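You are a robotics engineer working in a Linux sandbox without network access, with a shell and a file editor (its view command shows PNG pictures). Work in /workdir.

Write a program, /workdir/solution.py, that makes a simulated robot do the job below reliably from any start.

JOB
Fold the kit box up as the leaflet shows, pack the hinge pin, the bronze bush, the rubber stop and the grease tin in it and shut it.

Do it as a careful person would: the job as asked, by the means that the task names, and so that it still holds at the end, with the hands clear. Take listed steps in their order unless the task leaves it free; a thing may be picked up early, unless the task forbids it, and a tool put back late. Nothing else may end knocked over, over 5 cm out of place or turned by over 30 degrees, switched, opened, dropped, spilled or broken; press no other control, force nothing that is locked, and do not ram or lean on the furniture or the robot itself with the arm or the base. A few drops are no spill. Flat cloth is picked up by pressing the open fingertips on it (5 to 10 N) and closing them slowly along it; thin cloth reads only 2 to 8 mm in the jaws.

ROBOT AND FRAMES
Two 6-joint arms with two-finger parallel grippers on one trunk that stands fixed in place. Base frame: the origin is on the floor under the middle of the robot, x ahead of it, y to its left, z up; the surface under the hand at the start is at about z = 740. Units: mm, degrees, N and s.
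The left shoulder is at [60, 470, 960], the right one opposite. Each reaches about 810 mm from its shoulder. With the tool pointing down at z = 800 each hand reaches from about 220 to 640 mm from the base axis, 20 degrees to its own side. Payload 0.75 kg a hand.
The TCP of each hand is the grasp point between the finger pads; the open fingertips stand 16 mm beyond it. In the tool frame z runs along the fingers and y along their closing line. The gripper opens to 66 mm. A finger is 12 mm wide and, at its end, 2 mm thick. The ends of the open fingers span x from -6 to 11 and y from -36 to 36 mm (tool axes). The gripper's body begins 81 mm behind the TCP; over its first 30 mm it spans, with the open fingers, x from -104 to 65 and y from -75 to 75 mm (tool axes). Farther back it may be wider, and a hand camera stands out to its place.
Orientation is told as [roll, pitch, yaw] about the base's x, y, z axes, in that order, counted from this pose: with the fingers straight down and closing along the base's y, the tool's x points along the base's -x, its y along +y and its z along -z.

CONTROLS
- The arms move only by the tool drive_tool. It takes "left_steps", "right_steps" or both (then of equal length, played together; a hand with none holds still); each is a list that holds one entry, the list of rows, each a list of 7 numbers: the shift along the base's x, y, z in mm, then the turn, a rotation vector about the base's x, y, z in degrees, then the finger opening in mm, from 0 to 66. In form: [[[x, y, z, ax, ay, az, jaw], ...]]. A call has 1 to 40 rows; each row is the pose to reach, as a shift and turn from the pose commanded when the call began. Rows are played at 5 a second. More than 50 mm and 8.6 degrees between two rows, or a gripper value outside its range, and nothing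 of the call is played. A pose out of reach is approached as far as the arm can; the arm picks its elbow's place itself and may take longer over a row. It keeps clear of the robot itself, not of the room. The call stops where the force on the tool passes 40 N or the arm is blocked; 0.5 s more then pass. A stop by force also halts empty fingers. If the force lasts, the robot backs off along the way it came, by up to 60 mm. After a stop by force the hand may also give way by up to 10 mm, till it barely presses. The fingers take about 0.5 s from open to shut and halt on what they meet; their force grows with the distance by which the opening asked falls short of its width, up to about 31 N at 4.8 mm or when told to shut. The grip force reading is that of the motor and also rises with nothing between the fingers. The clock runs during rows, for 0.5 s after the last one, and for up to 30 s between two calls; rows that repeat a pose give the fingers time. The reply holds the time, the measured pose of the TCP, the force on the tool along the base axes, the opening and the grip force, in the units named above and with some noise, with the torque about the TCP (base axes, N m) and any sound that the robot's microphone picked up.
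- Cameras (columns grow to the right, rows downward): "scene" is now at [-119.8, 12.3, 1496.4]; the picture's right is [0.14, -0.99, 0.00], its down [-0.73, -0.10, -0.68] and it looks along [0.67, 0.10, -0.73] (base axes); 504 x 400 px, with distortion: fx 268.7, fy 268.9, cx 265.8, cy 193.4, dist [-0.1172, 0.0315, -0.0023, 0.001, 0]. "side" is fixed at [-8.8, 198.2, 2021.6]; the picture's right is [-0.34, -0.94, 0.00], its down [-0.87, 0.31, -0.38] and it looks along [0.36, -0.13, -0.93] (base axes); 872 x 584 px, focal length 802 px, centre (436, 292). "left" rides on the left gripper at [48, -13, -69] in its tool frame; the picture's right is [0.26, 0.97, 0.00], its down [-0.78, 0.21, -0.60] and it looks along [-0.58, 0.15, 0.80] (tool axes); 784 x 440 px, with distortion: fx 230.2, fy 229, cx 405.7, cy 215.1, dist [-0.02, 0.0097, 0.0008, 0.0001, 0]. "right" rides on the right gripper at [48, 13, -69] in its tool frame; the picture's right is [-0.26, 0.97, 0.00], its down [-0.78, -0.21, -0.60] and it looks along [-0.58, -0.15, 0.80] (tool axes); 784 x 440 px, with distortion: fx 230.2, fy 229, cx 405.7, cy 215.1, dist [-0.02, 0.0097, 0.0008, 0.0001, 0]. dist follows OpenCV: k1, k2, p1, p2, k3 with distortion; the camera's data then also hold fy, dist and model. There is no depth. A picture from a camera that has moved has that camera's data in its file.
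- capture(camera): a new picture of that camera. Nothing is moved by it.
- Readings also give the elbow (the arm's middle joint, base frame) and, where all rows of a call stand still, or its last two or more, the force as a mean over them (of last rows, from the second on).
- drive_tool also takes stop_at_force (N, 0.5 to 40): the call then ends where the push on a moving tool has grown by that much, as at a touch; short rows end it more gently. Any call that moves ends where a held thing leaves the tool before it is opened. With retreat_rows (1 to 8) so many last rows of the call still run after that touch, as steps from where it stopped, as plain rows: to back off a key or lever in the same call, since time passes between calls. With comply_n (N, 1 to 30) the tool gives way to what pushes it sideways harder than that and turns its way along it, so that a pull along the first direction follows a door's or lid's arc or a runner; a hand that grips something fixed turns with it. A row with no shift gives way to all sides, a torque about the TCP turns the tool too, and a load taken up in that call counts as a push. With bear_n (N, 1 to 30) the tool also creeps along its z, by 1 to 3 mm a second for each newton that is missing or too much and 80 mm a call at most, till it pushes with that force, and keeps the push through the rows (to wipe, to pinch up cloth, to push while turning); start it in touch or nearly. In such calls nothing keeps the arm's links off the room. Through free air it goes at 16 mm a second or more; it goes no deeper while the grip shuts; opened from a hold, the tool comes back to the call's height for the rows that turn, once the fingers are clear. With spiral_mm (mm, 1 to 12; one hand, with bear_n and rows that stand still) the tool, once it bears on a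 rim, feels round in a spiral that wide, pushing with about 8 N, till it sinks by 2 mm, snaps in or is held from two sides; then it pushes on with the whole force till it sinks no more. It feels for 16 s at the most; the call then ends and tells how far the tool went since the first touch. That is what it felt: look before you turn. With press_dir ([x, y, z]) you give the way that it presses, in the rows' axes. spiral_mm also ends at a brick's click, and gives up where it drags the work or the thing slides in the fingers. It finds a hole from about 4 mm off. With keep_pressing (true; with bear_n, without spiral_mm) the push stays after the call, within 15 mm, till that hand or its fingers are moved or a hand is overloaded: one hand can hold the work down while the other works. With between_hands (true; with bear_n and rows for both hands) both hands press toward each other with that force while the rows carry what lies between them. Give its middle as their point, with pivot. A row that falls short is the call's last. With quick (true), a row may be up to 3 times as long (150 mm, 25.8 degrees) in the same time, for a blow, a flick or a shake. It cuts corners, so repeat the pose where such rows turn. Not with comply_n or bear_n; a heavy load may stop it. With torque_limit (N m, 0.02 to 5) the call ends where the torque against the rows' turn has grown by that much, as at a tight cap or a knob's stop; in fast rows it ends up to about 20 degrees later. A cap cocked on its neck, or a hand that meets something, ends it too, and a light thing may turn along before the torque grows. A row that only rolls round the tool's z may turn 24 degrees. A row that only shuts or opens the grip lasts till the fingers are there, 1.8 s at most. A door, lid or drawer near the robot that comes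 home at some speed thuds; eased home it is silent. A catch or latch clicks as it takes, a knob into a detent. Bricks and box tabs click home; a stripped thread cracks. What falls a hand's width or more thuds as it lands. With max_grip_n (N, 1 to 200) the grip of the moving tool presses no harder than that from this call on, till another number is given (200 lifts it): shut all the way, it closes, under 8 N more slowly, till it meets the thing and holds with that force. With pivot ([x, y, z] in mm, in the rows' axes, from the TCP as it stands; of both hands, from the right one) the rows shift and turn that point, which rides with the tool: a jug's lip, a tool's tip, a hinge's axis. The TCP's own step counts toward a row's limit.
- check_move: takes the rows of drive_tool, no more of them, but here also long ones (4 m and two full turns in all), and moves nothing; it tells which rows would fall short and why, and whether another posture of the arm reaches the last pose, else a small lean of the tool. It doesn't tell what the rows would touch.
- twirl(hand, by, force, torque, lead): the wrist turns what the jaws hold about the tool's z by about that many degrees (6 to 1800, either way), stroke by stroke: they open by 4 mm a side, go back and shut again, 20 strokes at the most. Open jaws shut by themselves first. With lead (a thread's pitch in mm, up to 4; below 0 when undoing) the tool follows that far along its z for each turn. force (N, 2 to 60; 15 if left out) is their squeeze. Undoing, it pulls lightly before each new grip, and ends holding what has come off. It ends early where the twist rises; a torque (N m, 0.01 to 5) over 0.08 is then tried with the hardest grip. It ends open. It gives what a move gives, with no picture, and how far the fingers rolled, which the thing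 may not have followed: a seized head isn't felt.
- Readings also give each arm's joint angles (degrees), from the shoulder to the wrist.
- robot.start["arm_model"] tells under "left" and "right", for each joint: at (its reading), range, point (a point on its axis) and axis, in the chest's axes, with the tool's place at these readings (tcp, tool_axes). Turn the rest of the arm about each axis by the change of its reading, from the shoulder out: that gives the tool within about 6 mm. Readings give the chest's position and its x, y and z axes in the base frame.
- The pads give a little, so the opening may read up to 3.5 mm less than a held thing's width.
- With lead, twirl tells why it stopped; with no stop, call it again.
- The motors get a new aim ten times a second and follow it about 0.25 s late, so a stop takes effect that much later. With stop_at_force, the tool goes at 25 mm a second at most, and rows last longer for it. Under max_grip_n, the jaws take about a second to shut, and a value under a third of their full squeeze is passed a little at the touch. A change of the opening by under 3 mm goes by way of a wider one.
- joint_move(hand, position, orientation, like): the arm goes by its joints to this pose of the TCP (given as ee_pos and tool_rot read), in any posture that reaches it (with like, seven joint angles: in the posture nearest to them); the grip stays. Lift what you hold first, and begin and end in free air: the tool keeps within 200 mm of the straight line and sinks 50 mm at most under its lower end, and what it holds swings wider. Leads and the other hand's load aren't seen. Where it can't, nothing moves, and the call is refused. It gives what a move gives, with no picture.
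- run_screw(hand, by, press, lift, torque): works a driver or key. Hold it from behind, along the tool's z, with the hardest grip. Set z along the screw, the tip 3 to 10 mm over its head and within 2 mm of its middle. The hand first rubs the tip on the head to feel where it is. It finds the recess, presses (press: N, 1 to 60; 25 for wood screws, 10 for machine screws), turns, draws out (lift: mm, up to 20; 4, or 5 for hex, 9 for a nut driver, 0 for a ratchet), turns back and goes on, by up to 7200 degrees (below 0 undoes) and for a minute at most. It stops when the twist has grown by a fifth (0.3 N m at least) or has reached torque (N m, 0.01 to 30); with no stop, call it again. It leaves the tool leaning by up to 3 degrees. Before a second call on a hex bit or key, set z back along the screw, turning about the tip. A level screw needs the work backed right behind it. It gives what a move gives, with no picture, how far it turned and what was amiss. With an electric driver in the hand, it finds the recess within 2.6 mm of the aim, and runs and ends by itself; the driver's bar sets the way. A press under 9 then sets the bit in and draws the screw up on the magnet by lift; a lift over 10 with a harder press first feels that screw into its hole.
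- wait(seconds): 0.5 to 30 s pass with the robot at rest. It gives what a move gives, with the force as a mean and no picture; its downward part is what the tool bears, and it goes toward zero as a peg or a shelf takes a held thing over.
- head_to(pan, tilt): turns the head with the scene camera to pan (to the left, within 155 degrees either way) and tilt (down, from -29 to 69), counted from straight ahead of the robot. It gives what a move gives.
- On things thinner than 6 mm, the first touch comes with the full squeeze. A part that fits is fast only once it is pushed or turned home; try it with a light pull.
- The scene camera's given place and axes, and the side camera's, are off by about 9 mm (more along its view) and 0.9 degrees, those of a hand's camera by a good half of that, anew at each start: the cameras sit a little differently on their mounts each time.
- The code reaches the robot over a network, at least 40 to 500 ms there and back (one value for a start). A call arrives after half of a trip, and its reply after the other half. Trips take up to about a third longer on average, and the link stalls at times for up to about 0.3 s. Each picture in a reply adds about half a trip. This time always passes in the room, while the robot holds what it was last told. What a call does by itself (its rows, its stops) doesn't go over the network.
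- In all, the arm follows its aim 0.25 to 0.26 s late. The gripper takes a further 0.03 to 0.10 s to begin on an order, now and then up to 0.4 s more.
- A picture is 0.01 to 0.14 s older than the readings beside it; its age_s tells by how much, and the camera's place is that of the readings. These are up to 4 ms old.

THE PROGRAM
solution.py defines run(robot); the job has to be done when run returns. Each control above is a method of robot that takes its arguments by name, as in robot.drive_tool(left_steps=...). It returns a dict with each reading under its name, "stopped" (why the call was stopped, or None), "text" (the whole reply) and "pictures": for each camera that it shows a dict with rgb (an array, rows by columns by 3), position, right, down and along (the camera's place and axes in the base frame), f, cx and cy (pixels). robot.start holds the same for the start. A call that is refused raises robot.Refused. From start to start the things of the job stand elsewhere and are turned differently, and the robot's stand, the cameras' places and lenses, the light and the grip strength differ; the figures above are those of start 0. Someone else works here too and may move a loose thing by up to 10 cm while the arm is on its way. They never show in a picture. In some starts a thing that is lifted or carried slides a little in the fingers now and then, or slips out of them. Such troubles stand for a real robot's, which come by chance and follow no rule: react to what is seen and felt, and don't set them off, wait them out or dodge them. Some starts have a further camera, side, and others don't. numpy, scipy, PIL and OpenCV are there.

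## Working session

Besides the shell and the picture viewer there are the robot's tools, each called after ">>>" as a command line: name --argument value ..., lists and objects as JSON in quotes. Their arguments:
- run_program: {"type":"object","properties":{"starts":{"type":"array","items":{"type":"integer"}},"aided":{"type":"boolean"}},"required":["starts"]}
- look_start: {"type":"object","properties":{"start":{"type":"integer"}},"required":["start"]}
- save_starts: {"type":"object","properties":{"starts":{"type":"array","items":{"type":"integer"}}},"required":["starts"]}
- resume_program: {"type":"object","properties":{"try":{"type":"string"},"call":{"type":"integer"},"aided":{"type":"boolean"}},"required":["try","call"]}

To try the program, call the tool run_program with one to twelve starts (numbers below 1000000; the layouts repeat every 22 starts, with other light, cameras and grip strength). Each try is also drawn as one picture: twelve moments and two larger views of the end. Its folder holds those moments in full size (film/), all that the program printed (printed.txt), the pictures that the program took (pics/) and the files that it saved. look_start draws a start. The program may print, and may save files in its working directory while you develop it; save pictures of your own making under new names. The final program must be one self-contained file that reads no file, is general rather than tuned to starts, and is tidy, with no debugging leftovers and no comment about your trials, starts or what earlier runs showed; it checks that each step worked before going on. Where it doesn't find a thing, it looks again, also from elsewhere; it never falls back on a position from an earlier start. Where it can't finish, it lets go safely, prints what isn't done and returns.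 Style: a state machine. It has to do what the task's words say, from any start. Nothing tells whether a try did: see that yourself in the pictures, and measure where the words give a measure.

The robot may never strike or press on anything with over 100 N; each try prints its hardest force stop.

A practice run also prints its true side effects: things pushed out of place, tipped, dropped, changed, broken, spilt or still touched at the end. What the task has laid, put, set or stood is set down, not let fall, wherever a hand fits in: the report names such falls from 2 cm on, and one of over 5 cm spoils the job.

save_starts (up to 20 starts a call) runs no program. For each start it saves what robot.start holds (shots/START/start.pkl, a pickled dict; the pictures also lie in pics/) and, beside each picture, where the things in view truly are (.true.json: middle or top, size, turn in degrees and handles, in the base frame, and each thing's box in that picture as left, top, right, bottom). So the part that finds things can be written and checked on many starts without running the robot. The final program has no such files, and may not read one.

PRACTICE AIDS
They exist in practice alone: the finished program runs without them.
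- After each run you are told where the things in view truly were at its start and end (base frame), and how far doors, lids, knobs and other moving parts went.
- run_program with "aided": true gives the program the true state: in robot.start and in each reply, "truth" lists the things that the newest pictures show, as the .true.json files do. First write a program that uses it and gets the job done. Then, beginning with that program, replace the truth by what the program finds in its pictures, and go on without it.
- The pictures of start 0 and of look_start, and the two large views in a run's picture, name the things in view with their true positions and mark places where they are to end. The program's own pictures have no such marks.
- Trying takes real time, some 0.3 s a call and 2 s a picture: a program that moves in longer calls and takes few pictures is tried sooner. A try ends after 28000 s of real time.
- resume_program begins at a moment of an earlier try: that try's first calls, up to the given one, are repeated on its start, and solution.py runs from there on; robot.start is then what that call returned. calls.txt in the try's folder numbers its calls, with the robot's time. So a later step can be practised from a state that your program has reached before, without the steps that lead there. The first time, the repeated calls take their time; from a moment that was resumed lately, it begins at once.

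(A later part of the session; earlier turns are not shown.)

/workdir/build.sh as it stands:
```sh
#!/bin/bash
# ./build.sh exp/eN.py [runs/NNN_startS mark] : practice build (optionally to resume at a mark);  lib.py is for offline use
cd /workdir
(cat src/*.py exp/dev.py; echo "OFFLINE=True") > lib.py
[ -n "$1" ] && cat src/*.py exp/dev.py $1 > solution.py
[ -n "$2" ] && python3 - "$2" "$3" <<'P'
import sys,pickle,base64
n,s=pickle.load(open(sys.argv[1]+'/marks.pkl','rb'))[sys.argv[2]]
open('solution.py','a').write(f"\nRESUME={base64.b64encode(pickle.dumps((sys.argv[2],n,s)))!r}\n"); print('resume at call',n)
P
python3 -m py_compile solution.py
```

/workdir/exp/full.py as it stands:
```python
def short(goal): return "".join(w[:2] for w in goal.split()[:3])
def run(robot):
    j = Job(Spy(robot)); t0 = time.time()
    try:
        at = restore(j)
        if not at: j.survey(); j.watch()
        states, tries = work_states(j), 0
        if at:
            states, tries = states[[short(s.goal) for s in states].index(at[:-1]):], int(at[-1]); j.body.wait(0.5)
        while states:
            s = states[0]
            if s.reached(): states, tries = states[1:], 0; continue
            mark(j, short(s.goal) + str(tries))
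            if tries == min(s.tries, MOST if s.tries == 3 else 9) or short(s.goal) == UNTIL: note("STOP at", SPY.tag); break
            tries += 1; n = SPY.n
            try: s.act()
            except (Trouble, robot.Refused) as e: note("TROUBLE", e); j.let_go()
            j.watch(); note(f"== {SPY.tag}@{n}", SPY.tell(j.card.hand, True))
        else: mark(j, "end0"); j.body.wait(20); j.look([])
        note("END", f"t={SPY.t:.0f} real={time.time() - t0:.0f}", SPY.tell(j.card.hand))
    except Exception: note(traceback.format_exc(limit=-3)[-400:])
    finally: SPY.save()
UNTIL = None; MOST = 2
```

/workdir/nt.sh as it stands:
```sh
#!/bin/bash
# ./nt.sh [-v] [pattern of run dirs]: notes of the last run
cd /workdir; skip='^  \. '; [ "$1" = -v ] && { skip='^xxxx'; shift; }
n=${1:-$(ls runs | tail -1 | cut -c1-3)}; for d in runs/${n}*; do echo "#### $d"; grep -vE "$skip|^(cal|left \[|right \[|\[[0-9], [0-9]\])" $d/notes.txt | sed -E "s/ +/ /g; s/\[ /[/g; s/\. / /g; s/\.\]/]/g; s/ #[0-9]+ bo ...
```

```bash
cd /workdir && echo "UNTIL = None; MOST = 2" > exp/full.py && ./build.sh exp/full.py && cat src/32_track.py src/33_find.py; cat sub.py
```

```text
# ---------------------------------------------------------------- following the card

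EDGE_PARENT = np.array([list(PANELS).index(panel.parent or "floor") for panel in PANELS.values()])[EDGE_OWNER]
Sighting = namedtuple("Sighting", "card evidence sure")


def dot(a, b):
    return (a * b).sum(-1)


def brightness(normals):
    """Logarithm of the light that card facing these ways gets from above."""
    return np.log(np.interp(normals[:, 2], (-1, 0, 1), (0.15, 0.35, 1)))


class Contours:
    """The card's edges that a view should show, each against the table or against lighter or darker card."""

    def __init__(self, view, card):
        points, outward, faces = card.edges()
        sight, along = unit(points - view.eye), np.cross(faces, outward)
        inside_seen = dot(faces, sight) < 0
        faces = (faces * np.where(inside_seen, 1, -1)[:, None])[np.searchsorted(EDGE_OWNER, np.arange(len(PANELS)))]
        beside = unit(np.cross(along, sight))
        beside *= np.sign(dot(beside, outward))[:, None]
        beyond = card.hits(view.eye, np.vstack([points + by * beside for by in (-3, 1, 5)]))
        inner, close, outer = np.where(np.isfinite(beyond).any(0), beyond.argmin(0), -1).reshape(3, -1)
        face, cut, behind = brightness(faces[inner]), brightness(outward) - 0.3, brightness(faces[outer])
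        far_rim = (dot(outward, sight) < 0) & ((outer < 0) | (np.abs(cut - behind) > np.abs(cut - face)))
        ridge = EDGE_CREASED & (outer == EDGE_PARENT)
        points = points + HALF * np.select([ridge[:, None], EDGE_CREASED[:, None], far_rim[:, None]],
                                           [faces[inner] + faces[outer], 1.3 * beside, -faces[inner]], faces[inner])
        pixels, normals = view.across(points, along, beside)
        shown = ((inner == EDGE_OWNER) | (EDGE_CREASED & (inner == EDGE_PARENT))) & (close == outer)
        shown &= (outer < 0) | ((np.abs(face - behind) > 0.4) & np.where(ridge, ~inside_seen, beyond.min(0)[-len(points):] > 0))
        shown &= view.shows(pixels)
        self.view, self.owner, self.points = view, EDGE_OWNER[shown], points[shown]
        self.pixels, self.normals = pixels[shown], normals[shown]
        self.sense = np.where(outer < 0, 0, np.sign(face - behind))[shown, None]
        shadowed = (outer >= 0) & (outward[:, 2] < -0.7)
        spacing = np.linalg.norm(view.project(points + 4 * along) - pixels, axis=1)
        self.weight = (np.minimum(1, spacing / 3) * np.where(shadowed, 0.3, 1))[shown]

    def profiles(self, offsets, apart):
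        """Across each edge: the contrast between samples `apart` places apart, and a value that falls at the edge."""
        line = self.pixels[:, None] + self.normals[:, None] * offsets[:, None]
        tan, light = sample(self.view.tan, line), sample(self.view.light, line) + 10
        inside, outside = light[:, :-apart], light[:, apart:]
        against_table = tan[:, :-apart] / inside - tan[:, apart:] / np.maximum(inside, outside)
        return np.where(self.sense, self.sense * np.log(inside / outside), against_table), np.where(self.sense, self.sense * light, tan)

    def support(self):
        """From 0 to 1, how plainly the picture shows each edge."""
        return np.clip(self.profiles(vec(-2.5, -1.2, 2.5, 1.2), 2)[0] / vec(0.4, 0.3), 0, 1).mean(1)

    def offsets(self, reach):
        """Pixels from each edge to where the picture has it, and the weight of that find."""
        offsets = np.arange(-reach - 2, reach + 2.1, 0.5)
        contrast, value = self.profiles(offsets, 8)
        found, strength = peaks(value[:, 3:-5] - value[:, 5:-3], offsets[4:-4], (contrast > 0.2) / (1 + (offsets[4:-4] / reach) ** 2))
        return found, self.weight * (strength > 2)


def evidence(views, card, expected=0.45):
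    """For each panel, by how much the support for its edges exceeds what is `expected`."""
    total = np.zeros(len(PANELS))
    for view in views:
        contours = Contours(view, card)
        total += np.bincount(contours.owner, contours.weight * (contours.support() - expected), len(PANELS))
    return total


def refine(views, card, reaches):
    """Fits the card's place, its folded creases and slightly also the cameras to the edges found within `reaches` mm."""
    size, start = len(card.state), card.state.copy()
    doubt = np.r_[15, 15, 3, np.where(start[3:], 4, 1e-6), np.concatenate([view.doubt for view in views])]
    for reach in reaches:
        slopes, found, weights, spans = [], [], [], []
        for index, view in enumerate(views):
            contours = Contours(view, card)
            span = max(2, round(reach * view.picture["f"] / np.linalg.norm(card.at(0, 0, 0) - view.eye)))
            per_mm, per_nudge = view.slopes(contours.points, contours.normals)
            slope = np.zeros((len(per_mm), len(doubt)))
            slope[:, :size] = dot(card.motions(contours.points, contours.owner), per_mm).T
            slope[:, size + 6 * index:][:, :6] = per_nudge
            for column, values in zip((slopes, found, weights, spans), (slope, *contours.offsets(span), [span] * len(slope))):
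                column.append(values)
        slope, found, weight, span = map(np.concatenate, (slopes, found, weights, spans))
        moved, step = np.concatenate([card.state - start] + [view.nudged for view in views]), np.zeros(len(doubt))
        for scale in (1, 0.5, 0.3, 0.3):
            weighted = slope.T * weight / (1 + ((found - slope @ step) / (scale * span)) ** 2) ** 2
            step = np.linalg.solve(weighted @ slope + np.diag(doubt ** -2), weighted @ found - moved / doubt ** 2)
        card.state += step[:size] * (doubt[:size] > 1)
        for view, nudge in zip(views, step[size:].reshape(-1, 6)):
            view.nudge(nudge)


def scan(views, card, crease):
    """The card with this crease at the angle that the views bear out best."""
    angles = np.r_[card[crease], -64 if "ear" in crease else 0:125:4.0]
    options = [card.folded({crease: angle}) for angle in angles]
    options = options[:1] + [option for option in options[1:] if option.edges()[0][:, 2].min() > TABLE - 2]
    return max(options, key=lambda option: evidence(views, option).sum() - min(4, abs(option[crease] - card[crease]) / 5))


def track(views, guess):
    """The card as the views show it, starting from a guess."""
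    card = guess.folded()
    for view in views:
        view.nudge(-view.nudged)
    refine(views, card, (16, 8, 4, 2))
    for _ in range(2):
        fitted = card.state
        for index, crease in enumerate(CREASES, 1):
            if evidence(views, card, 0.7)[index] < -2:
                card = scan(views, card, crease)
        if (card.state == fitted).all():
            break
        refine(views, card, (4, 2))
    return Sighting(card, evidence(views, card).sum(), evidence(views, card, 0.75).sum() > 0)


# ---------------------------------------------------------------- finding things

def cast(view, points, height):
    """Where the sight lines through the points meet a level plane."""
    return (view.eye + (points - view.eye) * (height - view.eye[2]) / (points[:, 2:] - view.eye[2]))[:, :2]


def find_card(view, shapes):
    """Moves each of the cards to where it best explains the tan patch on the table, and gives the best."""
    xs, ys = np.arange(-150, 1000, 5.0), np.arange(-750, 750, 5.0)
    rgb, shown = view.from_above(xs, ys, TABLE + 3)
    tan = rgb[..., 0] - rgb[..., 2]
    low, high = np.percentile(tan[(xs > 250) & (xs < 650)][:, np.abs(ys) < 450], (30, 96))
    tan = np.where(shown, np.clip((tan - low) / (high - low + 1e-6), 0, 1), 0.4).astype(np.float32)
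    best = (-np.inf, None)
    for card in shapes:
        inside = np.zeros((137, 137), np.float32)
        for name, (matrix, shift) in card.frames().items():
            corners = cast(view, PANELS[name].corners @ matrix.T + shift, TABLE + 3) - card.state[:2]
            cv2.fillConvexPoly(inside, np.round((corners[:, ::-1] + 340) / 5 * 16).astype(np.int32), 1, shift=4)
        rim = cv2.dilate(inside, np.ones((9, 9))) - inside
        score = cv2.matchTemplate(tan, inside / inside.sum() - rim / rim.sum(), cv2.TM_CCORR)
        row, column = np.unravel_index(score.argmax(), score.shape)
        if score.max() > best[0]:
            best = (score.max(), card.moved((xs[row] + 340, ys[column] + 340, card.state[2])))
    return best[1]


def table_colour(view):
    grid = block((330, 640), (-480, 480), (TABLE, TABLE), spacing=12)
    pixels = view.project(grid)
    columns, rows = pixels[view.shows(pixels)].astype(int).T
    hue = view.hue[rows, columns]
    return np.median(view.rgb[rows, columns][hue <= np.median(hue)], 0) if len(hue) else vec(100, 100, 100)


def relative_colours(view, xs, ys, height):
    """Red and blue on a level plane as multiples of the table's there; NaN on the robot, on the leaflet and off the table."""
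    rgb, shown = view.from_above(xs, ys, height)
    rgb, cell = rgb / table_colour(view), xs[1] - xs[0]
    ground = cv2.medianBlur(np.where(shown, np.minimum(100 * rgb.mean(2), 115), 100).astype(np.uint8), int(85 / cell) | 1)
    for white in cv2.findContours((rgb.min(2) > 1.45).astype(np.uint8), cv2.RETR_EXTERNAL, cv2.CHAIN_APPROX_SIMPLE)[0]:
        if cv2.contourArea(white) * cell ** 2 > 6000:
            for thickness in (-1, int(16 / cell)):
                cv2.drawContours(ground, [white], 0, 0, thickness)
    ground = np.where(shown & (ground > 30), cv2.dilate(ground, np.ones((int(45 / cell),) * 2)) / 100, np.nan)
    return rgb[..., 0] / ground, rgb[..., 2] / ground


def match_part(view, part, around, reach, cell):
    """The best match of a part's outline within `reach` of a place: how good it is (up to 1), middle and heading."""
    pad = int(60 / cell)
    xs, ys = (middle + cell * np.arange(-span // cell - pad, span // cell + pad + 1) for middle, span in zip(around, reach))
    tone = part.tone(*relative_colours(view, xs, ys, around[2])).astype(np.float32)

    def tones(offset):
        row, column = pad + np.clip(np.round(offset / cell), -pad, pad).astype(int)
        return tone[row:row + len(xs) - 2 * pad, column:column + len(ys) - 2 * pad]

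    headings, scores = np.arange(0, 180 if part.length > part.width else 1, 3.0 * cell), []
    for heading in headings:
        outline = cast(view, part.patch @ turn(UP * heading).T + around, around[2]) - around[:2]
        corners = cv2.convexHull(outline.astype(np.float32))[:, 0]
        sides = np.roll(corners, -1, 0) - corners
        ways = np.r_[0, np.cumsum(np.linalg.norm(sides, axis=1))]
        score = 0
        for way in np.interp((np.arange(28) + 0.5) / 28, ways / ways[-1], np.arange(len(ways))):
            point, normal = corners[int(way)] + way % 1 * sides[int(way)], unit(sides[int(way)])[::-1] * (1, -1)
            score += np.nan_to_num(np.tanh((tones(point - 4 * normal) - tones(point + 5 * normal)) / 0.3)) / 28
        scores.append(score)
    scores = np.array(scores)
    top = np.argwhere(scores >= scores.max() - 0.04)
    top = top[np.abs(top - np.unravel_index(scores.argmax(), scores.shape))[:, 1:].max(1) * cell < 12]
    heading = np.angle(np.exp(2j * RAD * headings[top[:, 0]]).sum(), deg=True) / 2
    return scores.max(), vec(xs[pad + top[:, 1]].mean(), ys[pad + top[:, 2]].mean(), around[2]), heading


def find_part(view, part, around=(480, 0), reach=(300, 620)):
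    score, middle, _ = match_part(view, part, vec(*around[:2], TABLE + PART_MIDDLE), reach, 3.0)
    fine, middle, heading = match_part(view, part, middle, (15, 15), 1.5)
    return (score + fine) / 2, middle, heading
def sub(f,a,b):
    s=open(f).read(); assert a in s,a; open(f,'w').write(s.replace(a,b))
def between(f,a,b,new):
    s=open(f).read(); i=s.index(a); k=s.index(b,i+1) if b else len(s); open(f,'w').write(s[:i]+new+s[k:])
```

>>> run_program --starts '[32,23,22,27]' --aided true

```text
start 32: the program ran to its end; ended at 1262 s after 680 calls; force stops 0; side effects: none; picture: runs/052_start32/film.png
truly, at the start (base frame, mm): kit box middle [398.0, -78.0, 741.0], turned -6.0 degrees; hinge pin middle [347.0, -432.0, 750.0], turned -134.0 degrees; kit box inside top [398.0, -76.0, 743.0], turned -6.0 degrees; bronze bush middle [675.0, -194.0, 750.0], turned -173.0 degrees; rubber stop middle [344.0, 301.0, 750.0], turned -116.0 degrees; grease tin middle [472.0, 345.0, 750.0], turned 21.0 degrees; kit box lid middle [419.0, 118.0, 741.0], turned to 0.0 degrees (shut 90.0, open 0.0); kit box lid flap middle [428.0, 209.0, 741.0], turned to 0.0 degrees (shut 90.0, open 0.0); kit box left lid wing middle [314.0, 132.0, 741.0], turned to 0.0 degrees (shut 90.0, open 0.0); kit box back wall middle [409.0, 23.0, 741.0], turned to -0.0 degrees (shut 90.0, open 0.0); kit box right lid wing middle [524.0, 111.0, 741.0], turned to 0.0 degrees (shut 90.0, open 0.0); kit box left back ear middle [293.0, 34.0, 741.0], turned to 0.0 degrees (shut 90.0, open 0.0); kit box right back ear middle [524.0, 10.0, 741.0], turned to 0.0 degrees (shut 90.0, open 0.0); kit box wall top middle [385.0, -206.0, 741.0], turned to -0.0 degrees (shut 90.0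, open 0.0); kit box front wall middle [388.0, -179.0, 741.0], turned to -0.0 degrees (shut 90.0, open 0.0); kit box inner wall middle [382.0, -234.0, 741.0], turned to -0.0 degrees (shut 90.0, open 0.0)
truly, at the end (base frame, mm): kit box middle [427.0, -42.0, 741.0], turned -2.0 degrees; hinge pin middle [407.0, -64.0, 753.0], turned -2.0 degrees; kit box inside top [428.0, -41.0, 743.0], turned -2.0 degrees; bronze bush middle [470.0, -71.0, 753.0], turned 141.0 degrees; rubber stop middle [397.0, -15.0, 753.0], turned 140.0 degrees; grease tin middle [472.0, -19.0, 753.0], turned -122.0 degrees; kit box wall top middle [425.0, -116.0, 791.0], turned to 81.5 degrees (shut 90.0, open 0.0); kit box front wall middle [425.0, -119.0, 766.0], turned to 89.5 degrees (shut 90.0, open 0.0); kit box left front ear middle [363.0, -114.0, 766.0], turned to 89.6 degrees (shut 90.0, open 0.0); kit box inner wall middle [425.0, -112.0, 767.0], turned to 97.5 degrees (shut 90.0, open 0.0); kit box lid flap middle [425.0, -108.0, 770.0], turned to 87.0 degrees (shut 90.0, open 0.0); kit box right front ear middle [487.0, -118.0, 766.0], turned to 89.6 degrees (shut 90.0, open 0.0); kit box lid middle [428.0, -35.0, 790.0], turned to 92.7 degrees (shut 90.0, open 0.0); kit box left back ear middle [366.0, 33.0, 766.0], turned to 90.0 degrees (shut 90.0, open 0.0); kit box back wall middle [430.0, 35.0, 766.0], turned to 87.5 degrees (shut 90.0, open 0.0); kit box left lid wing middle [343.0, -36.0, 772.0], turned to 95.7 degrees (shut 90.0, open 0.0)
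truly, parts that move: kit box lid turns from 90 (shut) to 0 (open) degrees: 0 at the start, -0.3 to 92.7 on the way, 92.7 at the end; kit box lid flap turns from 90 (shut) to 0 (open) degrees: 0 at the start, -14.1 to 104.7 on the way, 87 at the end; kit box left lid wing turns from 90 (shut) to 0 (open) degrees: 0 at the start, 0 to 161.1 on the way, 95.7 at the end; kit box back wall turns from 90 (shut) to 0 (open) degrees: -0 at the start, -1.1 to 90.7 on the way, 87.5 at the end; kit box right lid wing turns from 90 (shut) to 0 (open) degrees: 0 at the start, 0 to 161.7 on the way, 96.6 at the end; kit box left back ear turns from 90 (shut) to 0 (open) degrees: 0 at the start, -72.2 to 164.3 on the way, 90 at the end; kit box right back ear turns from 90 (shut) to 0 (open) degrees: 0 at the start, -31.6 to 162.5 on the way, 89.8 at the end; kit box wall top turns from 90 (shut) to 0 (open) degrees: -0 at the start, -0.5 to 99.9 on the way, 81.5 at the end

start 23: the program ran to its end; ended at 561 s after 261 calls; force stops 0; side effects: none; picture: runs/052_start23/film.png
truly, at the start (base frame, mm): kit box middle [339.0, 95.0, 741.0], turned -179.0 degrees; hinge pin middle [336.0, -328.0, 750.0], turned -95.0 degrees; kit box inside top [339.0, 93.0, 743.0], turned -179.0 degrees; bronze bush middle [517.0, -478.0, 750.0], turned -160.0 degrees; rubber stop middle [550.0, 382.0, 750.0], turned 63.0 degrees; grease tin middle [422.0, 355.0, 750.0], turned 14.0 degrees; kit box lid middle [341.0, -102.0, 741.0], turned to 0.0 degrees (shut 90.0, open 0.0); kit box lid flap middle [343.0, -194.0, 741.0], turned to 0.0 degrees (shut 90.0, open 0.0); kit box right lid wing middle [236.0, -107.0, 741.0], turned to 0.0 degrees (shut 90.0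, open 0.0); kit box back wall middle [340.0, -6.0, 741.0], turned to -0.0 degrees (shut 90.0, open 0.0); kit box left lid wing middle [447.0, -104.0, 741.0], turned to 0.0 degrees (shut 90.0, open 0.0); kit box right back ear middle [224.0, -7.0, 741.0], turned to 0.0 degrees (shut 90.0, open 0.0); kit box left back ear middle [456.0, -4.0, 741.0], turned to 0.0 degrees (shut 90.0, open 0.0); kit box front wall middle [337.0, 196.0, 741.0], turned to -0.0 degrees (shut 90.0, open 0.0); kit box wall top middle [337.0, 224.0, 741.0], turned to -0.0 degrees (shut 90.0, open 0.0); kit box inner wall middle [336.0, 252.0, 741.0], turned to 0.0 degrees (shut 90.0, open 0.0)
truly, at the end (base frame, mm): kit box middle [418.0, 59.0, 741.0], turned -178.0 degrees; hinge pin middle [336.0, -328.0, 750.0], turned -95.0 degrees; kit box inside top [418.0, 58.0, 743.0], turned -178.0 degrees; bronze bush middle [517.0, -478.0, 750.0], turned -160.0 degrees; rubber stop middle [550.0, 382.0, 750.0], turned 63.0 degrees; grease tin middle [422.0, 355.0, 750.0], turned 14.0 degrees; kit box lid flap middle [429.0, -228.0, 748.0], turned to 20.2 degrees (shut 90.0, open 0.0); kit box inner wall middle [413.0, 216.0, 746.0], turned to 8.7 degrees (shut 90.0, open 0.0); kit box wall top middle [414.0, 189.0, 742.0], turned to 1.0 degrees (shut 90.0, open 0.0); kit box front wall middle [415.0, 161.0, 742.0], turned to 0.0 degrees (shut 90.0, open 0.0); kit box right lid wing middle [321.0, -144.0, 749.0], turned to 22.5 degrees (shut 90.0, open 0.0); kit box lid middle [425.0, -138.0, 742.0], turned to -0.1 degrees (shut 90.0, open 0.0); kit box right front ear middle [299.0, 158.0, 742.0], turned to 0.1 degrees (shut 90.0, open 0.0); kit box left front ear middle [530.0, 166.0, 749.0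], turned to 0.0 degrees (shut 90.0, open 0.0); kit box left lid wing middle [530.0, -137.0, 747.0], turned to 16.5 degrees (shut 90.0, open 0.0); kit box right side middle [302.0, 55.0, 742.0], turned to 0.1 degrees (shut 90.0, open 0.0)
truly, parts that move: kit box lid turns from 90 (shut) to 0 (open) degrees: 0 at the start, -0.1 to 0.1 on the way, -0.1 at the end; kit box lid flap turns from 90 (shut) to 0 (open) degrees: 0 at the start, 0 to 48 on the way, 20.2 at the end; kit box right lid wing turns from 90 (shut) to 0 (open) degrees: 0 at the start, 0 to 46.1 on the way, 22.5 at the end; kit box back wall turns from 90 (shut) to 0 (open) degrees: -0 at the start, -0.1 to 0.1 on the way, 0.1 at the end; kit box left lid wing turns from 90 (shut) to 0 (open) degrees: 0 at the start, 0 to 16.6 on the way, 16.5 at the end; kit box right back ear turns from 90 (shut) to 0 (open) degrees: 0 at the start, 0 to 0.2 on the way, 0.2 at the end; kit box left back ear turns from 90 (shut) to 0 (open) degrees: 0 at the start, 0 to 0.1 on the way, 0.1 at the end; kit box front wall turns from 90 (shut) to 0 (open) degrees: -0 at the start, -0.2 to 0.2 on the way, 0 at the end

start 22: the program ran to its end; ended at 1335 s after 700 calls; force stops 0; side effects: none; picture: runs/052_start22/film.png
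truly, at the start (base frame, mm): kit box middle [475.0, -29.0, 741.0], turned -8.0 degrees; hinge pin middle [400.0, -307.0, 750.0], turned 39.0 degrees; kit box inside top [476.0, -27.0, 743.0], turned -8.0 degrees; bronze bush middle [646.0, -242.0, 750.0], turned 161.0 degrees; rubber stop middle [330.0, 223.0, 750.0], turned 170.0 degrees; grease tin middle [393.0, 342.0, 750.0], turned 23.0 degrees; kit box left back ear middle [374.0, 86.0, 741.0], turned to 0.0 degrees (shut 90.0, open 0.0); kit box left lid wing middle [397.0, 183.0, 741.0], turned to 0.0 degrees (shut 90.0, open 0.0); kit box left side middle [360.0, -14.0, 741.0], turned to 0.0 degrees (shut 90.0, open 0.0); kit box back wall middle [489.0, 71.0, 741.0], turned to -0.0 degrees (shut 90.0, open 0.0); kit box left front ear middle [347.0, -115.0, 741.0], turned to -0.0 degrees (shut 90.0, open 0.0); kit box lid middle [502.0, 166.0, 741.0], turned to 0.0 degrees (shut 90.0, open 0.0); kit box lid flap middle [514.0, 257.0, 741.0], turned to 0.0 degrees (shut 90.0, open 0.0); kit box front wall middle [462.0, -130.0, 741.0], turned to -0.0 degrees (shut 90.0, open 0.0); kit box wall top middle [458.0, -157.0, 741.0], turned to -0.0 degrees (shut 90.0, open 0.0); kit box inner wall middle [454.0, -184.0, 741.0], turned to -0.0 degrees (shut 90.0, open 0.0)
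truly, at the end (base frame, mm): kit box middle [413.0, -57.0, 741.0], turned 2.0 degrees; hinge pin middle [386.0, -76.0, 753.0], turned 2.0 degrees; kit box inside top [413.0, -55.0, 743.0], turned 2.0 degrees; bronze bush middle [460.0, -82.0, 753.0], turned 98.0 degrees; kit box wall top middle [415.0, -130.0, 791.0], turned to 81.1 degrees (shut 90.0, open 0.0); kit box left front ear middle [354.0, -132.0, 765.0], turned to 89.6 degrees (shut 90.0, open 0.0); kit box front wall middle [415.0, -133.0, 766.0], turned to 89.5 degrees (shut 90.0, open 0.0); kit box inner wall middle [415.0, -126.0, 767.0], turned to 98.0 degrees (shut 90.0, open 0.0); kit box lid flap middle [415.0, -122.0, 767.0], turned to 85.9 degrees (shut 90.0, open 0.0); kit box right front ear middle [478.0, -128.0, 766.0], turned to 89.6 degrees (shut 90.0, open 0.0); kit box lid middle [413.0, -50.0, 789.0], turned to 93.8 degrees (shut 90.0, open 0.0); kit box left lid wing middle [328.0, -55.0, 770.0], turned to 96.1 degrees (shut 90.0, open 0.0); kit box left side middle [322.0, -59.0, 766.0], turned to 91.3 degrees (shut 90.0, open 0.0); kit box right lid wing middle [497.0, -50.0, 770.0], turned to 98.1 degrees (shut 90.0, open 0.0); kit box back wall middle [411.0, 21.0, 766.0], turned to 87.5 degrees (shut 90.0, open 0.0); kit box right side middle [505.0, -54.0, 766.0], turned to 89.4 degrees (shut 90.0, open 0.0)
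truly, parts that move: kit box left back ear turns from 90 (shut) to 0 (open) degrees: 0 at the start, -62.1 to 165.7 on the way, 89.9 at the end; kit box left lid wing turns from 90 (shut) to 0 (open) degrees: 0 at the start, 0 to 163.4 on the way, 96.1 at the end; kit box left side turns from 90 (shut) to 0 (open) degrees: 0 at the start, 0 to 155.7 on the way, 91.3 at the end; kit box back wall turns from 90 (shut) to 0 (open) degrees: -0 at the start, -0.3 to 90.8 on the way, 87.5 at the end; kit box left front ear turns from 90 (shut) to 0 (open) degrees: -0 at the start, -62.2 to 155.4 on the way, 89.6 at the end; kit box lid turns from 90 (shut) to 0 (open) degrees: 0 at the start, -0.3 to 93.8 on the way, 93.8 at the end; kit box lid flap turns from 90 (shut) to 0 (open) degrees: 0 at the start, -14.2 to 107.1 on the way, 85.9 at the end; kit box front wall turns from 90 (shut) to 0 (open) degrees: -0 at the start, -0.2 to 90.5 on the way, 89.5 at the end

start 27: the program ran to its end; ended at 1197 s after 652 calls; force stops 0; side effects: kit pin was dropped, not set down; hinge pin was let fall 7 cm into its place; picture: runs/052_start27/film.png
truly, at the start (base frame, mm): kit box middle [471.0, 140.0, 741.0], turned 151.0 degrees; hinge pin middle [665.0, -189.0, 750.0], turned -141.0 degrees; kit box inside top [470.0, 139.0, 743.0], turned 151.0 degrees; bronze bush middle [455.0, -319.0, 750.0], turned -58.0 degrees; rubber stop middle [632.0, 499.0, 750.0], turned -55.0 degrees; grease tin middle [446.0, 457.0, 750.0], turned -84.0 degrees; kit box lid middle [376.0, -33.0, 741.0], turned to -0.0 degrees (shut 90.0, open 0.0); kit box lid flap middle [333.0, -113.0, 741.0], turned to 0.0 degrees (shut 90.0, open 0.0); kit box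 right lid wing middle [282.0, 15.0, 741.0], turned to 0.0 degrees (shut 90.0, open 0.0); kit box back wall middle [422.0, 51.0, 741.0], turned to -0.0 degrees (shut 90.0, open 0.0); kit box left lid wing middle [468.0, -86.0, 741.0], turned to 0.0 degrees (shut 90.0, open 0.0); kit box right back ear middle [321.0, 107.0, 741.0], turned to 0.0 degrees (shut 90.0, open 0.0); kit box left back ear middle [524.0, -4.0, 741.0], turned to 0.0 degrees (shut 90.0, open 0.0); kit box right front ear middle [418.0, 286.0, 741.0], turned to -0.0 degrees (shut 90.0, open 0.0); kit box right side middle [369.0, 196.0, 741.0], turned to 0.0 degrees (shut 90.0, open 0.0); kit box left side middle [573.0, 85.0, 741.0], turned to 0.0 degrees (shut 90.0, open 0.0)
truly, at the end (base frame, mm): kit box middle [423.0, 39.0, 741.0], turned -179.0 degrees; hinge pin middle [609.0, -137.0, 756.0], turned -120.0 degrees; kit box inside top [423.0, 37.0, 743.0], turned -179.0 degrees; bronze bush middle [455.0, -319.0, 750.0], turned -58.0 degrees; rubber stop middle [632.0, 499.0, 750.0], turned -55.0 degrees; grease tin middle [446.0, 457.0, 750.0], turned -84.0 degrees; kit box lid flap middle [426.0, -175.0, 894.0], turned to 51.5 degrees (shut 90.0, open 0.0); kit box right lid wing middle [340.0, -116.0, 840.0], turned to 96.1 degrees (shut 90.0, open 0.0); kit box lid middle [426.0, -125.0, 825.0], turned to 0.2 degrees (shut 90.0, open 0.0); kit box wall top middle [422.0, 113.0, 791.0], turned to 80.3 degrees (shut 90.0, open 0.0); kit box left lid wing middle [510.0, -113.0, 840.0], turned to 96.1 degrees (shut 90.0, open 0.0); kit box front wall middle [422.0, 116.0, 766.0], turned to 89.5 degrees (shut 90.0, open 0.0); kit box inner wall middle [422.0, 109.0, 768.0], turned to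 98.8 degrees (shut 90.0, open 0.0); kit box right front ear middle [360.0, 112.0, 765.0], turned to 89.6 degrees (shut 90.0, open 0.0); kit box left front ear middle [484.0, 114.0, 766.0], turned to 89.6 degrees (shut 90.0, open 0.0); kit box back wall middle [424.0, -55.0, 758.0], turned to 43.4 degrees (shut 90.0, open 0.0)
truly, parts that move: kit box lid turns from 90 (shut) to 0 (open) degrees: -0 at the start, -0.3 to 3.7 on the way, 0.2 at the end; kit box lid flap turns from 90 (shut) to 0 (open) degrees: 0 at the start, -14.8 to 103.1 on the way, 51.5 at the end; kit box right lid wing turns from 90 (shut) to 0 (open) degrees: 0 at the start, 0 to 160.7 on the way, 96.1 at the end; kit box back wall turns from 90 (shut) to 0 (open) degrees: -0 at the start, -0.9 to 90.7 on the way, 43.4 at the end; kit box left lid wing turns from 90 (shut) to 0 (open) degrees: 0 at the start, 0 to 160.3 on the way, 96.1 at the end; kit box right back ear turns from 90 (shut) to 0 (open) degrees: 0 at the start, -77 to 166.8 on the way, 97.3 at the end; kit box left back ear turns from 90 (shut) to 0 (open) degrees: 0 at the start, -33 to 163.8 on the way, 95.3 at the end; kit box right front ear turns from 90 (shut) to 0 (open) degrees: -0 at the start, -77.1 to 155.6 on the way, 89.6 at the end
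hinge pin packed: stopped in row 10 (right hand): the held thing left the tool; the commanded pose is now the measured one
hinge pin packed: the hinge pin is out of reach
hinge pin packed: the hinge pin is out of reach
hinge pin packed: the hinge pin is out of reach
hinge pin packed: the hinge pin is out of reach
hinge pin packed: the hinge pin is out of reach
hinge pin packed: the hinge pin is out of reach
```

```bash
cd /workdir && ./nt.sh | cut -c1-200
```

```text
#### runs/052_start22
== cafo0@0 484,-29,-8 
grasp [76.5 0 0 ] [300 0 0] 52 50.9
== romafo0@44 484,-29,-8 
== bowire0@69 418,-45,-4 
== fasilo0@89 415,-45,-6 fs=14
== fasilo1@105 413,-46,-8 fs=20
== bowire1@121 413,-56,-4 
== nesilo0@144 417,-53,-4 ns=20
== inlo0@159 421,-52,-4 inner=11
== fawilo0@174 423,-50,-3 fs=24 fw=13
== fawilo1@194 419,-50,-1 fw=26
== newilo0@211 424,-54,-1 nw=26
== fllo0@227 426,-53,-1 flap=24
over 20 [-103 18 -2] j66 m[-3 -2 2]  418,-53,-1 fs=22 inner=8 nbe=-62 nfe=-62 ns=156
== nesiup0@242 426,-53,-1 ns=81 nfe=-35 nbe=-32
over 20 [-98 21 -1] j66 m[-2 -1 -2]  418,-54,-1 fbe=-37 ffe=-37 fs=149 nbe=-34 ns=80
== fasiup0@275 426,-54,-1 fs=80 ffe=-18 fbe=-18
ear 22 [-14 17 -42] j0 m[1 1 -1]  418,-54,-1 fbe=-17 ffe=-17 fs=79 nbe=165 nfe=-34 ns=84
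== nebaea0@305 426,-54,-1 nbe=98
ear 26 [-10 17 -40] j0 m[-5 -1 -1]  418,-54,-1 fbe=165 nbe=97 ns=83
== fabaea0@333 426,-54,-1 ns=84 fbe=97
ear 22 [-19 16 -37] j0 m[2 1 0]  418,-53,-1 fbe=97 nfe=155
== nefrea0@361 426,-53,-1 nfe=88
ear 22 [-19 16 -37] j0 m[-2 1 0]  418,-53,-1 ffe=154 fs=81 nfe=88 ns=81
== fafrea0@389 426,-54,-1 ffe=86
stood [110 2 0] j0 m[0 -2 0]  418,-54,-1 ffe=86 fs=89 ns=92
raised [55 131 7] j66 m[2 -1 -2]  419,-52,0 front=41 inner=28 rim=4
dwelt [49 10 -1] j3 m[-1 5 1]  419,-53,0 front=8 inner=18 rim=98
free [54 128 1] j65 m[1 1 0]  419,-53,0 front=21 rim=56
rolled [-26 20 -1] j28 m[-1 -1 -5]  420,-52,1 ffe=90 front=90 inner=51 nfe=90 rim=97
!491: heard: click, click
locked [-7 12 1] j9 m[1 0 -3]  420,-51,0 inner=100 rim=80
== frwalo0@418 428,-50,0 front=90 rim=81 inner=98 ns=91 fs=90 ffe=90
over 20 [-96 14 -2] j66 m[-2 1 0]  418,-53,0 fw=27 flap=24 nw=162
== newiin0@501 425,-52,0 nw=96
over 20 [-95 11 0] j66 m[1 1 2]  417,-53,1 fw=165 nw=97
== fawiin0@532 425,-52,0 fw=98
gripped 22 [202 25 -1] j2 m[-1 4 -2]  418,-52,0 flap=48 inner=98 lid=3
top [-18 212 -1] j2 m[-1 1 5]  417,-50,1 TILT 1 back=91 flap=-14
flap [126 142 0] j2 m[0 -1 -4]  417,-49,1 back=41 flap=103
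== bawaup0@563 424,-48,1 back=44 flap=51
grasp [221.9 0 13 ] [180.8 0 13 ] 18 17.3
== hipipa0@584 424,-48,1 
grasp [200 20 0] [140.8 20 0 ] 34 31.7
== brbupa0@601 424,-48,1 
grasp [210.9 10 0 ] [80.8 10 0 ] 34 33.0
== rustpa0@620 424,-48,1 
grasp [260 20 0] [100.8 20 0 ] 46 43.8
== grtipa0@639 424,-47,1 
SEE 72 [-2.8 1 0.1] [(47, 1), (19, 0)] 
lowered [-50 75 -1] j61 m[-1 2 -3]  418,-47,1 back=91 flap=52 lid=64
bent [-16 78 -1] j0 m[-1 1 1]  418,-48,1 flap=107 lid=68
tucked [-9 54 -1] j0 m[-1 1 1]  418,-48,1 back=87 fbe=92 flap=93 lid=82 nbe=93
pressed [-23 50 1] j0 m[1 2 3]  413,-57,2 fbe=90 flap=86 lid=94 nbe=90
== lish0@656 420,-54,2 back=86 lid=95 flap=86 nw=93
END DONE t=1335 real=1670  413,-57,2 back=88 ffe=90 fs=89 fw=98 flap=86 front=90 inner=98 lid=94 nfe=90 ns=91 nw=96 rim=81
#### runs/052_start23
== cafo0@0 337,96,1 
SEE 18 [1.1 0.5 0.1] [(248, 1)] near front ear:-6/0
== bowire0@44 410,60,2 ns=46 nfe=-6 nbe=-7
== fasilo0@71 411,60,4 fs=8
== fasilo1@88 408,59,6 ns=35 fs=16
SEE 23 [1 0.8 0 ] [(75, 1)] near side:56/0
== inlo0@105 411,56,6 inner=10
== fawilo0@120 413,55,5 ns=23 fw=9
== fawilo1@138 411,56,2 ns=0 nfe=0 nbe=1 fw=17
== newilo0@155 417,60,2 nw=23
== fllo0@172 419,60,2 flap=20
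over 20 [-102 20 -2] j66 m[-2 -1 0]  418,59,-178 fs=17 inner=9
== nesiup0@188 418,60,2 
over 20 [-101 21 0] j66 m[-1 0 -2]  418,59,-178 
== nesiup1@224 418,61,3 
STOP at nesiup2
END t=561 real=704  418,59,-178 fw=16 flap=20 inner=9 nw=22
#### runs/052_start27
== cafo0@0 464,141,-28 
== bowire0@44 420,59,-5 
== bowire1@66 408,54,-1 
== fasilo0@85 410,54,0 fs=7
== fasilo1@105 410,55,2 fs=14
== fasilo2@125 408,58,3 fs=19
== nesilo0@144 413,56,4 ns=18
== inlo0@161 416,55,3 inner=13
== fawilo0@176 417,55,3 fs=23 fw=21
== newilo0@194 419,57,3 nw=23
== fllo0@211 421,56,3 flap=22
over 20 [-102 16 -1] j66 m[-2 0 4]  425,53,-177 fs=24 inner=10 nbe=-77 nfe=-77 ns=160
== nesiup0@227 417,53,3 ns=84 nfe=-44 nbe=-43
over 20 [-99 21 -1] j66 m[-1 -2 -2]  423,52,-177 fbe=-33 ffe=-33 fs=148 nbe=-43 ns=83
== fasiup0@261 417,53,3 nw=26 fs=77 ffe=-16 fbe=-15
ear 22 [-12 15 -41] j0 m[3 0 1]  423,52,-177 fbe=-15 ffe=-15 fs=75 nbe=166 nfe=-44
== nebaea0@293 417,53,3 nbe=99
ear 26 [-11 18 -40] j0 m[-4 -1 -2]  423,52,-177 fbe=164 fs=79 nbe=98
== fabaea0@323 417,53,3 fbe=96
ear 22 [-20 17 -38] j0 m[1 0 -1]  423,53,-177 fbe=96 nfe=155 ns=86
== nefrea0@353 417,53,3 nfe=87 fs=80 fw=17
ear 22 [-20 16 -38] j0 m[-1 0 0]  423,53,-177 ffe=156 fs=81 nfe=88 ns=84
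== fafrea0@383 418,54,3 ffe=87
stood [111 1 1] j0 m[1 -1 1]  423,53,-177 ffe=87 fs=89 ns=92
raised [53 127 3] j66 m[0 -2 1]  424,52,-178 front=40 inner=29 rim=4
dwelt [48 11 -1] j3 m[-1 4 -1]  424,52,-178 front=10 inner=21 rim=94
SEE 51 [0.2 0.1 0.1] [(129, 1), (131, 1)] rim:20/54 inner:49/21
free [52 129 0] j66 m[0 -1 0]  424,52,-178 front=22 rim=54
rolled [-29 22 1] j28 m[1 -3 -6]  425,49,-178 ffe=90 front=88 inner=52 nfe=90 rim=97
!486: heard: click, click
locked [-14 15 -1] j11 m[-1 -6 -7]  426,46,-179 TILT 1 front=90 inner=100 rim=80
== frwalo0@411 419,41,2 front=90 rim=81 inner=98 ns=92 nfe=90 fs=90 ffe=90
over 20 [-96 12 -1] j66 m[-2 1 1]  423,43,-178 fw=20 flap=22 nw=161
== newiin0@496 417,43,2 nw=96
over 20 [-95 12 0] j66 m[1 1 1]  423,44,-179 fw=160 nw=96
== fawiin0@529 417,44,2 fw=97
gripped 22 [205 25 -1] j2 m[-1 1 -3]  424,41,-179 flap=48 lid=3
top [-19 213 1] j2 m[1 1 4]  423,39,-179 TILT 1 back=91 flap=-15
flap [125 143 0] j2 m[0 0 -6]  423,39,-179 back=42 flap=103
== bawaup0@565 418,39,1 back=44 flap=50 nw=100
grasp [40.5 -30 0 ] [1.1 -30 0 ] 18 17.2
TROUBLE stopped in row 10 (right hand): the held thing left the tool; the commanded pose is now th
== hipipa0@586 417,39,1 
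TROUBLE the hinge pin is out of reach
== hipipa1@602 417,39,1 
TROUBLE the hinge pin is out of reach
== hipipa2@610 417,39,1 
TROUBLE the hinge pin is out of reach
== hipipa3@618 417,39,1 
TROUBLE the hinge pin is out of reach
== hipipa4@626 417,39,1 
TROUBLE the hinge pin is out of reach
== hipipa5@634 417,39,1 
TROUBLE the hinge pin is out of reach
== hipipa6@642 417,39,1 
GAVE UP hinge pin packed
END t=1197 real=1486  423,39,-179 back=43 ffe=90 fw=96 flap=52 front=90 inner=99 nfe=90 nw=96 rim=80
#### runs/052_start32
== cafo0@0 397,-75,-6 
== fasilo0@44 398,-74,-7 fs=7
== fasilo1@60 398,-72,-10 fs=14
== bowire0@77 414,-54,-4 
== fasilo2@97 414,-53,-6 fs=20
== nesilo0@114 416,-50,-6 ns=19
== inlo0@129 419,-49,-6 inner=11
== fawilo0@146 420,-48,-5 fw=17
== newilo0@164 423,-51,-5 nw=25
== fllo0@184 426,-49,-5 flap=23
over 20 [-102 16 1] j66 m[-2 1 4]  427,-51,-4 fs=23 inner=9 nbe=-72 nfe=-72 ns=159
== nesiup0@200 426,-48,-5 ns=84 nfe=-41 nbe=-40
over 20 [-97 22 0] j66 m[-3 -1 -2]  427,-52,-5 fbe=-32 ffe=-32 fs=148 nbe=-41 ns=83
== fasiup0@232 426,-49,-5 fs=77 ffe=-17 fbe=-15
ear 22 [-14 17 -42] j0 m[1 1 -1]  428,-52,-5 fbe=-15 ffe=-15 fs=76 nbe=164 nfe=-40
== nebaea0@262 427,-49,-5 nbe=97
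ear 38 [-13 16 -40] j0 m[-2 -1 0]  428,-52,-5 fbe=162 fs=79 nbe=97
== fabaea0@295 426,-49,-5 fbe=96
ear 22 [-20 16 -38] j0 m[1 0 0]  427,-50,-5 fbe=95 nfe=154 ns=85
== nefrea0@326 425,-47,-5 nfe=87 fw=15
ear 22 [-19 16 -36] j0 m[-2 2 0]  427,-50,-5 ffe=154 nfe=87 ns=83
== fafrea0@356 425,-47,-5 ffe=86
stood [112 2 -2] j0 m[-2 0 0]  427,-50,-4 ffe=86 fs=88 ns=92
raised [56 127 7] j66 m[0 -1 1]  429,-48,-3 front=42 inner=29
dwelt [49 9 -2] j2 m[-2 5 1]  429,-48,-3 front=8 inner=17 rim=100
free [53 128 0] j66 m[-1 0 1]  429,-48,-3 front=21 inner=21 rim=58
rolled [-26 21 -2] j26 m[-2 -1 -6]  431,-46,-2 ffe=90 fs=90 front=89 inner=53 nfe=90 ns=90 rim=97
!464: heard: click, click
locked [-12 10 -2] j11 m[-2 -4 -2]  432,-43,-3 front=90 inner=99 rim=81
== frwalo0@388 431,-32,-3 front=90 rim=81 inner=98 ns=90 nfe=90 fs=90 ffe=90
over 20 [-95 13 -1] j66 m[-1 1 0]  430,-37,-3 fw=17 flap=22 nw=160
SEE 52 [0.5 1 0.1] [(291, 1), (305, 1)] near wing:103/96
== newiin0@474 429,-33,-3 nw=103
over 20 [-96 12 0] j65 m[2 0 1]  430,-39,-2 fw=162 nw=96
== fawiin0@508 429,-35,-3 nw=96 fw=97
gripped 22 [203 24 -1] j2 m[-1 3 -2]  430,-37,-2 flap=48 lid=3
top [-16 217 -3] j2 m[-3 -2 0]  429,-35,-2 TILT 2 back=90 flap=-14 inner=98
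flap [127 140 -1] j2 m[-1 -2 -2]  429,-35,-2 back=40 flap=105
== bawaup0@539 427,-31,-2 back=43 flap=52
grasp [46.9 0 13 ] [178.1 0 13 ] 18 17.2
== hipipa0@560 427,-31,-2 
grasp [200 38 0] [158.1 38 0 ] 34 24.1
== brbupa0@578 427,-31,-2 
grasp [62.2 0 0 ] [318.1 0 0 ] 34 33.0
== rustpa0@596 428,-31,-2 
grasp [240 20 0] [98 20 0] 46 44.2
== grtipa0@616 428,-31,-2 
lowered [-50 76 0] j62 m[-1 2 -4]  431,-34,-2 back=91 flap=52 lid=63
bent [-16 78 -2] j0 m[-2 1 1]  432,-34,-2 back=89 flap=105 lid=68
tucked [-10 55 -2] j0 m[-2 0 1]  433,-34,-2 back=86 fbe=93 flap=96 lid=80 nbe=93
pressed [-26 52 0] j0 m[0 -1 0]  427,-42,-2 fbe=90 flap=87 lid=93 nbe=90
SEE 67 [0 -2.2 0 ] [(194, 1), (129, 0)] flap:112/87 near back ear:98/90
== lish0@636 426,-42,-2 back=85 lid=92 flap=112 nw=94
END DONE t=1262 real=1584  427,-42,-2 back=88 ffe=90 flap=87 front=90 inner=98 lid=93 nbe=90 nfe=90 nw=96 rim=82
```

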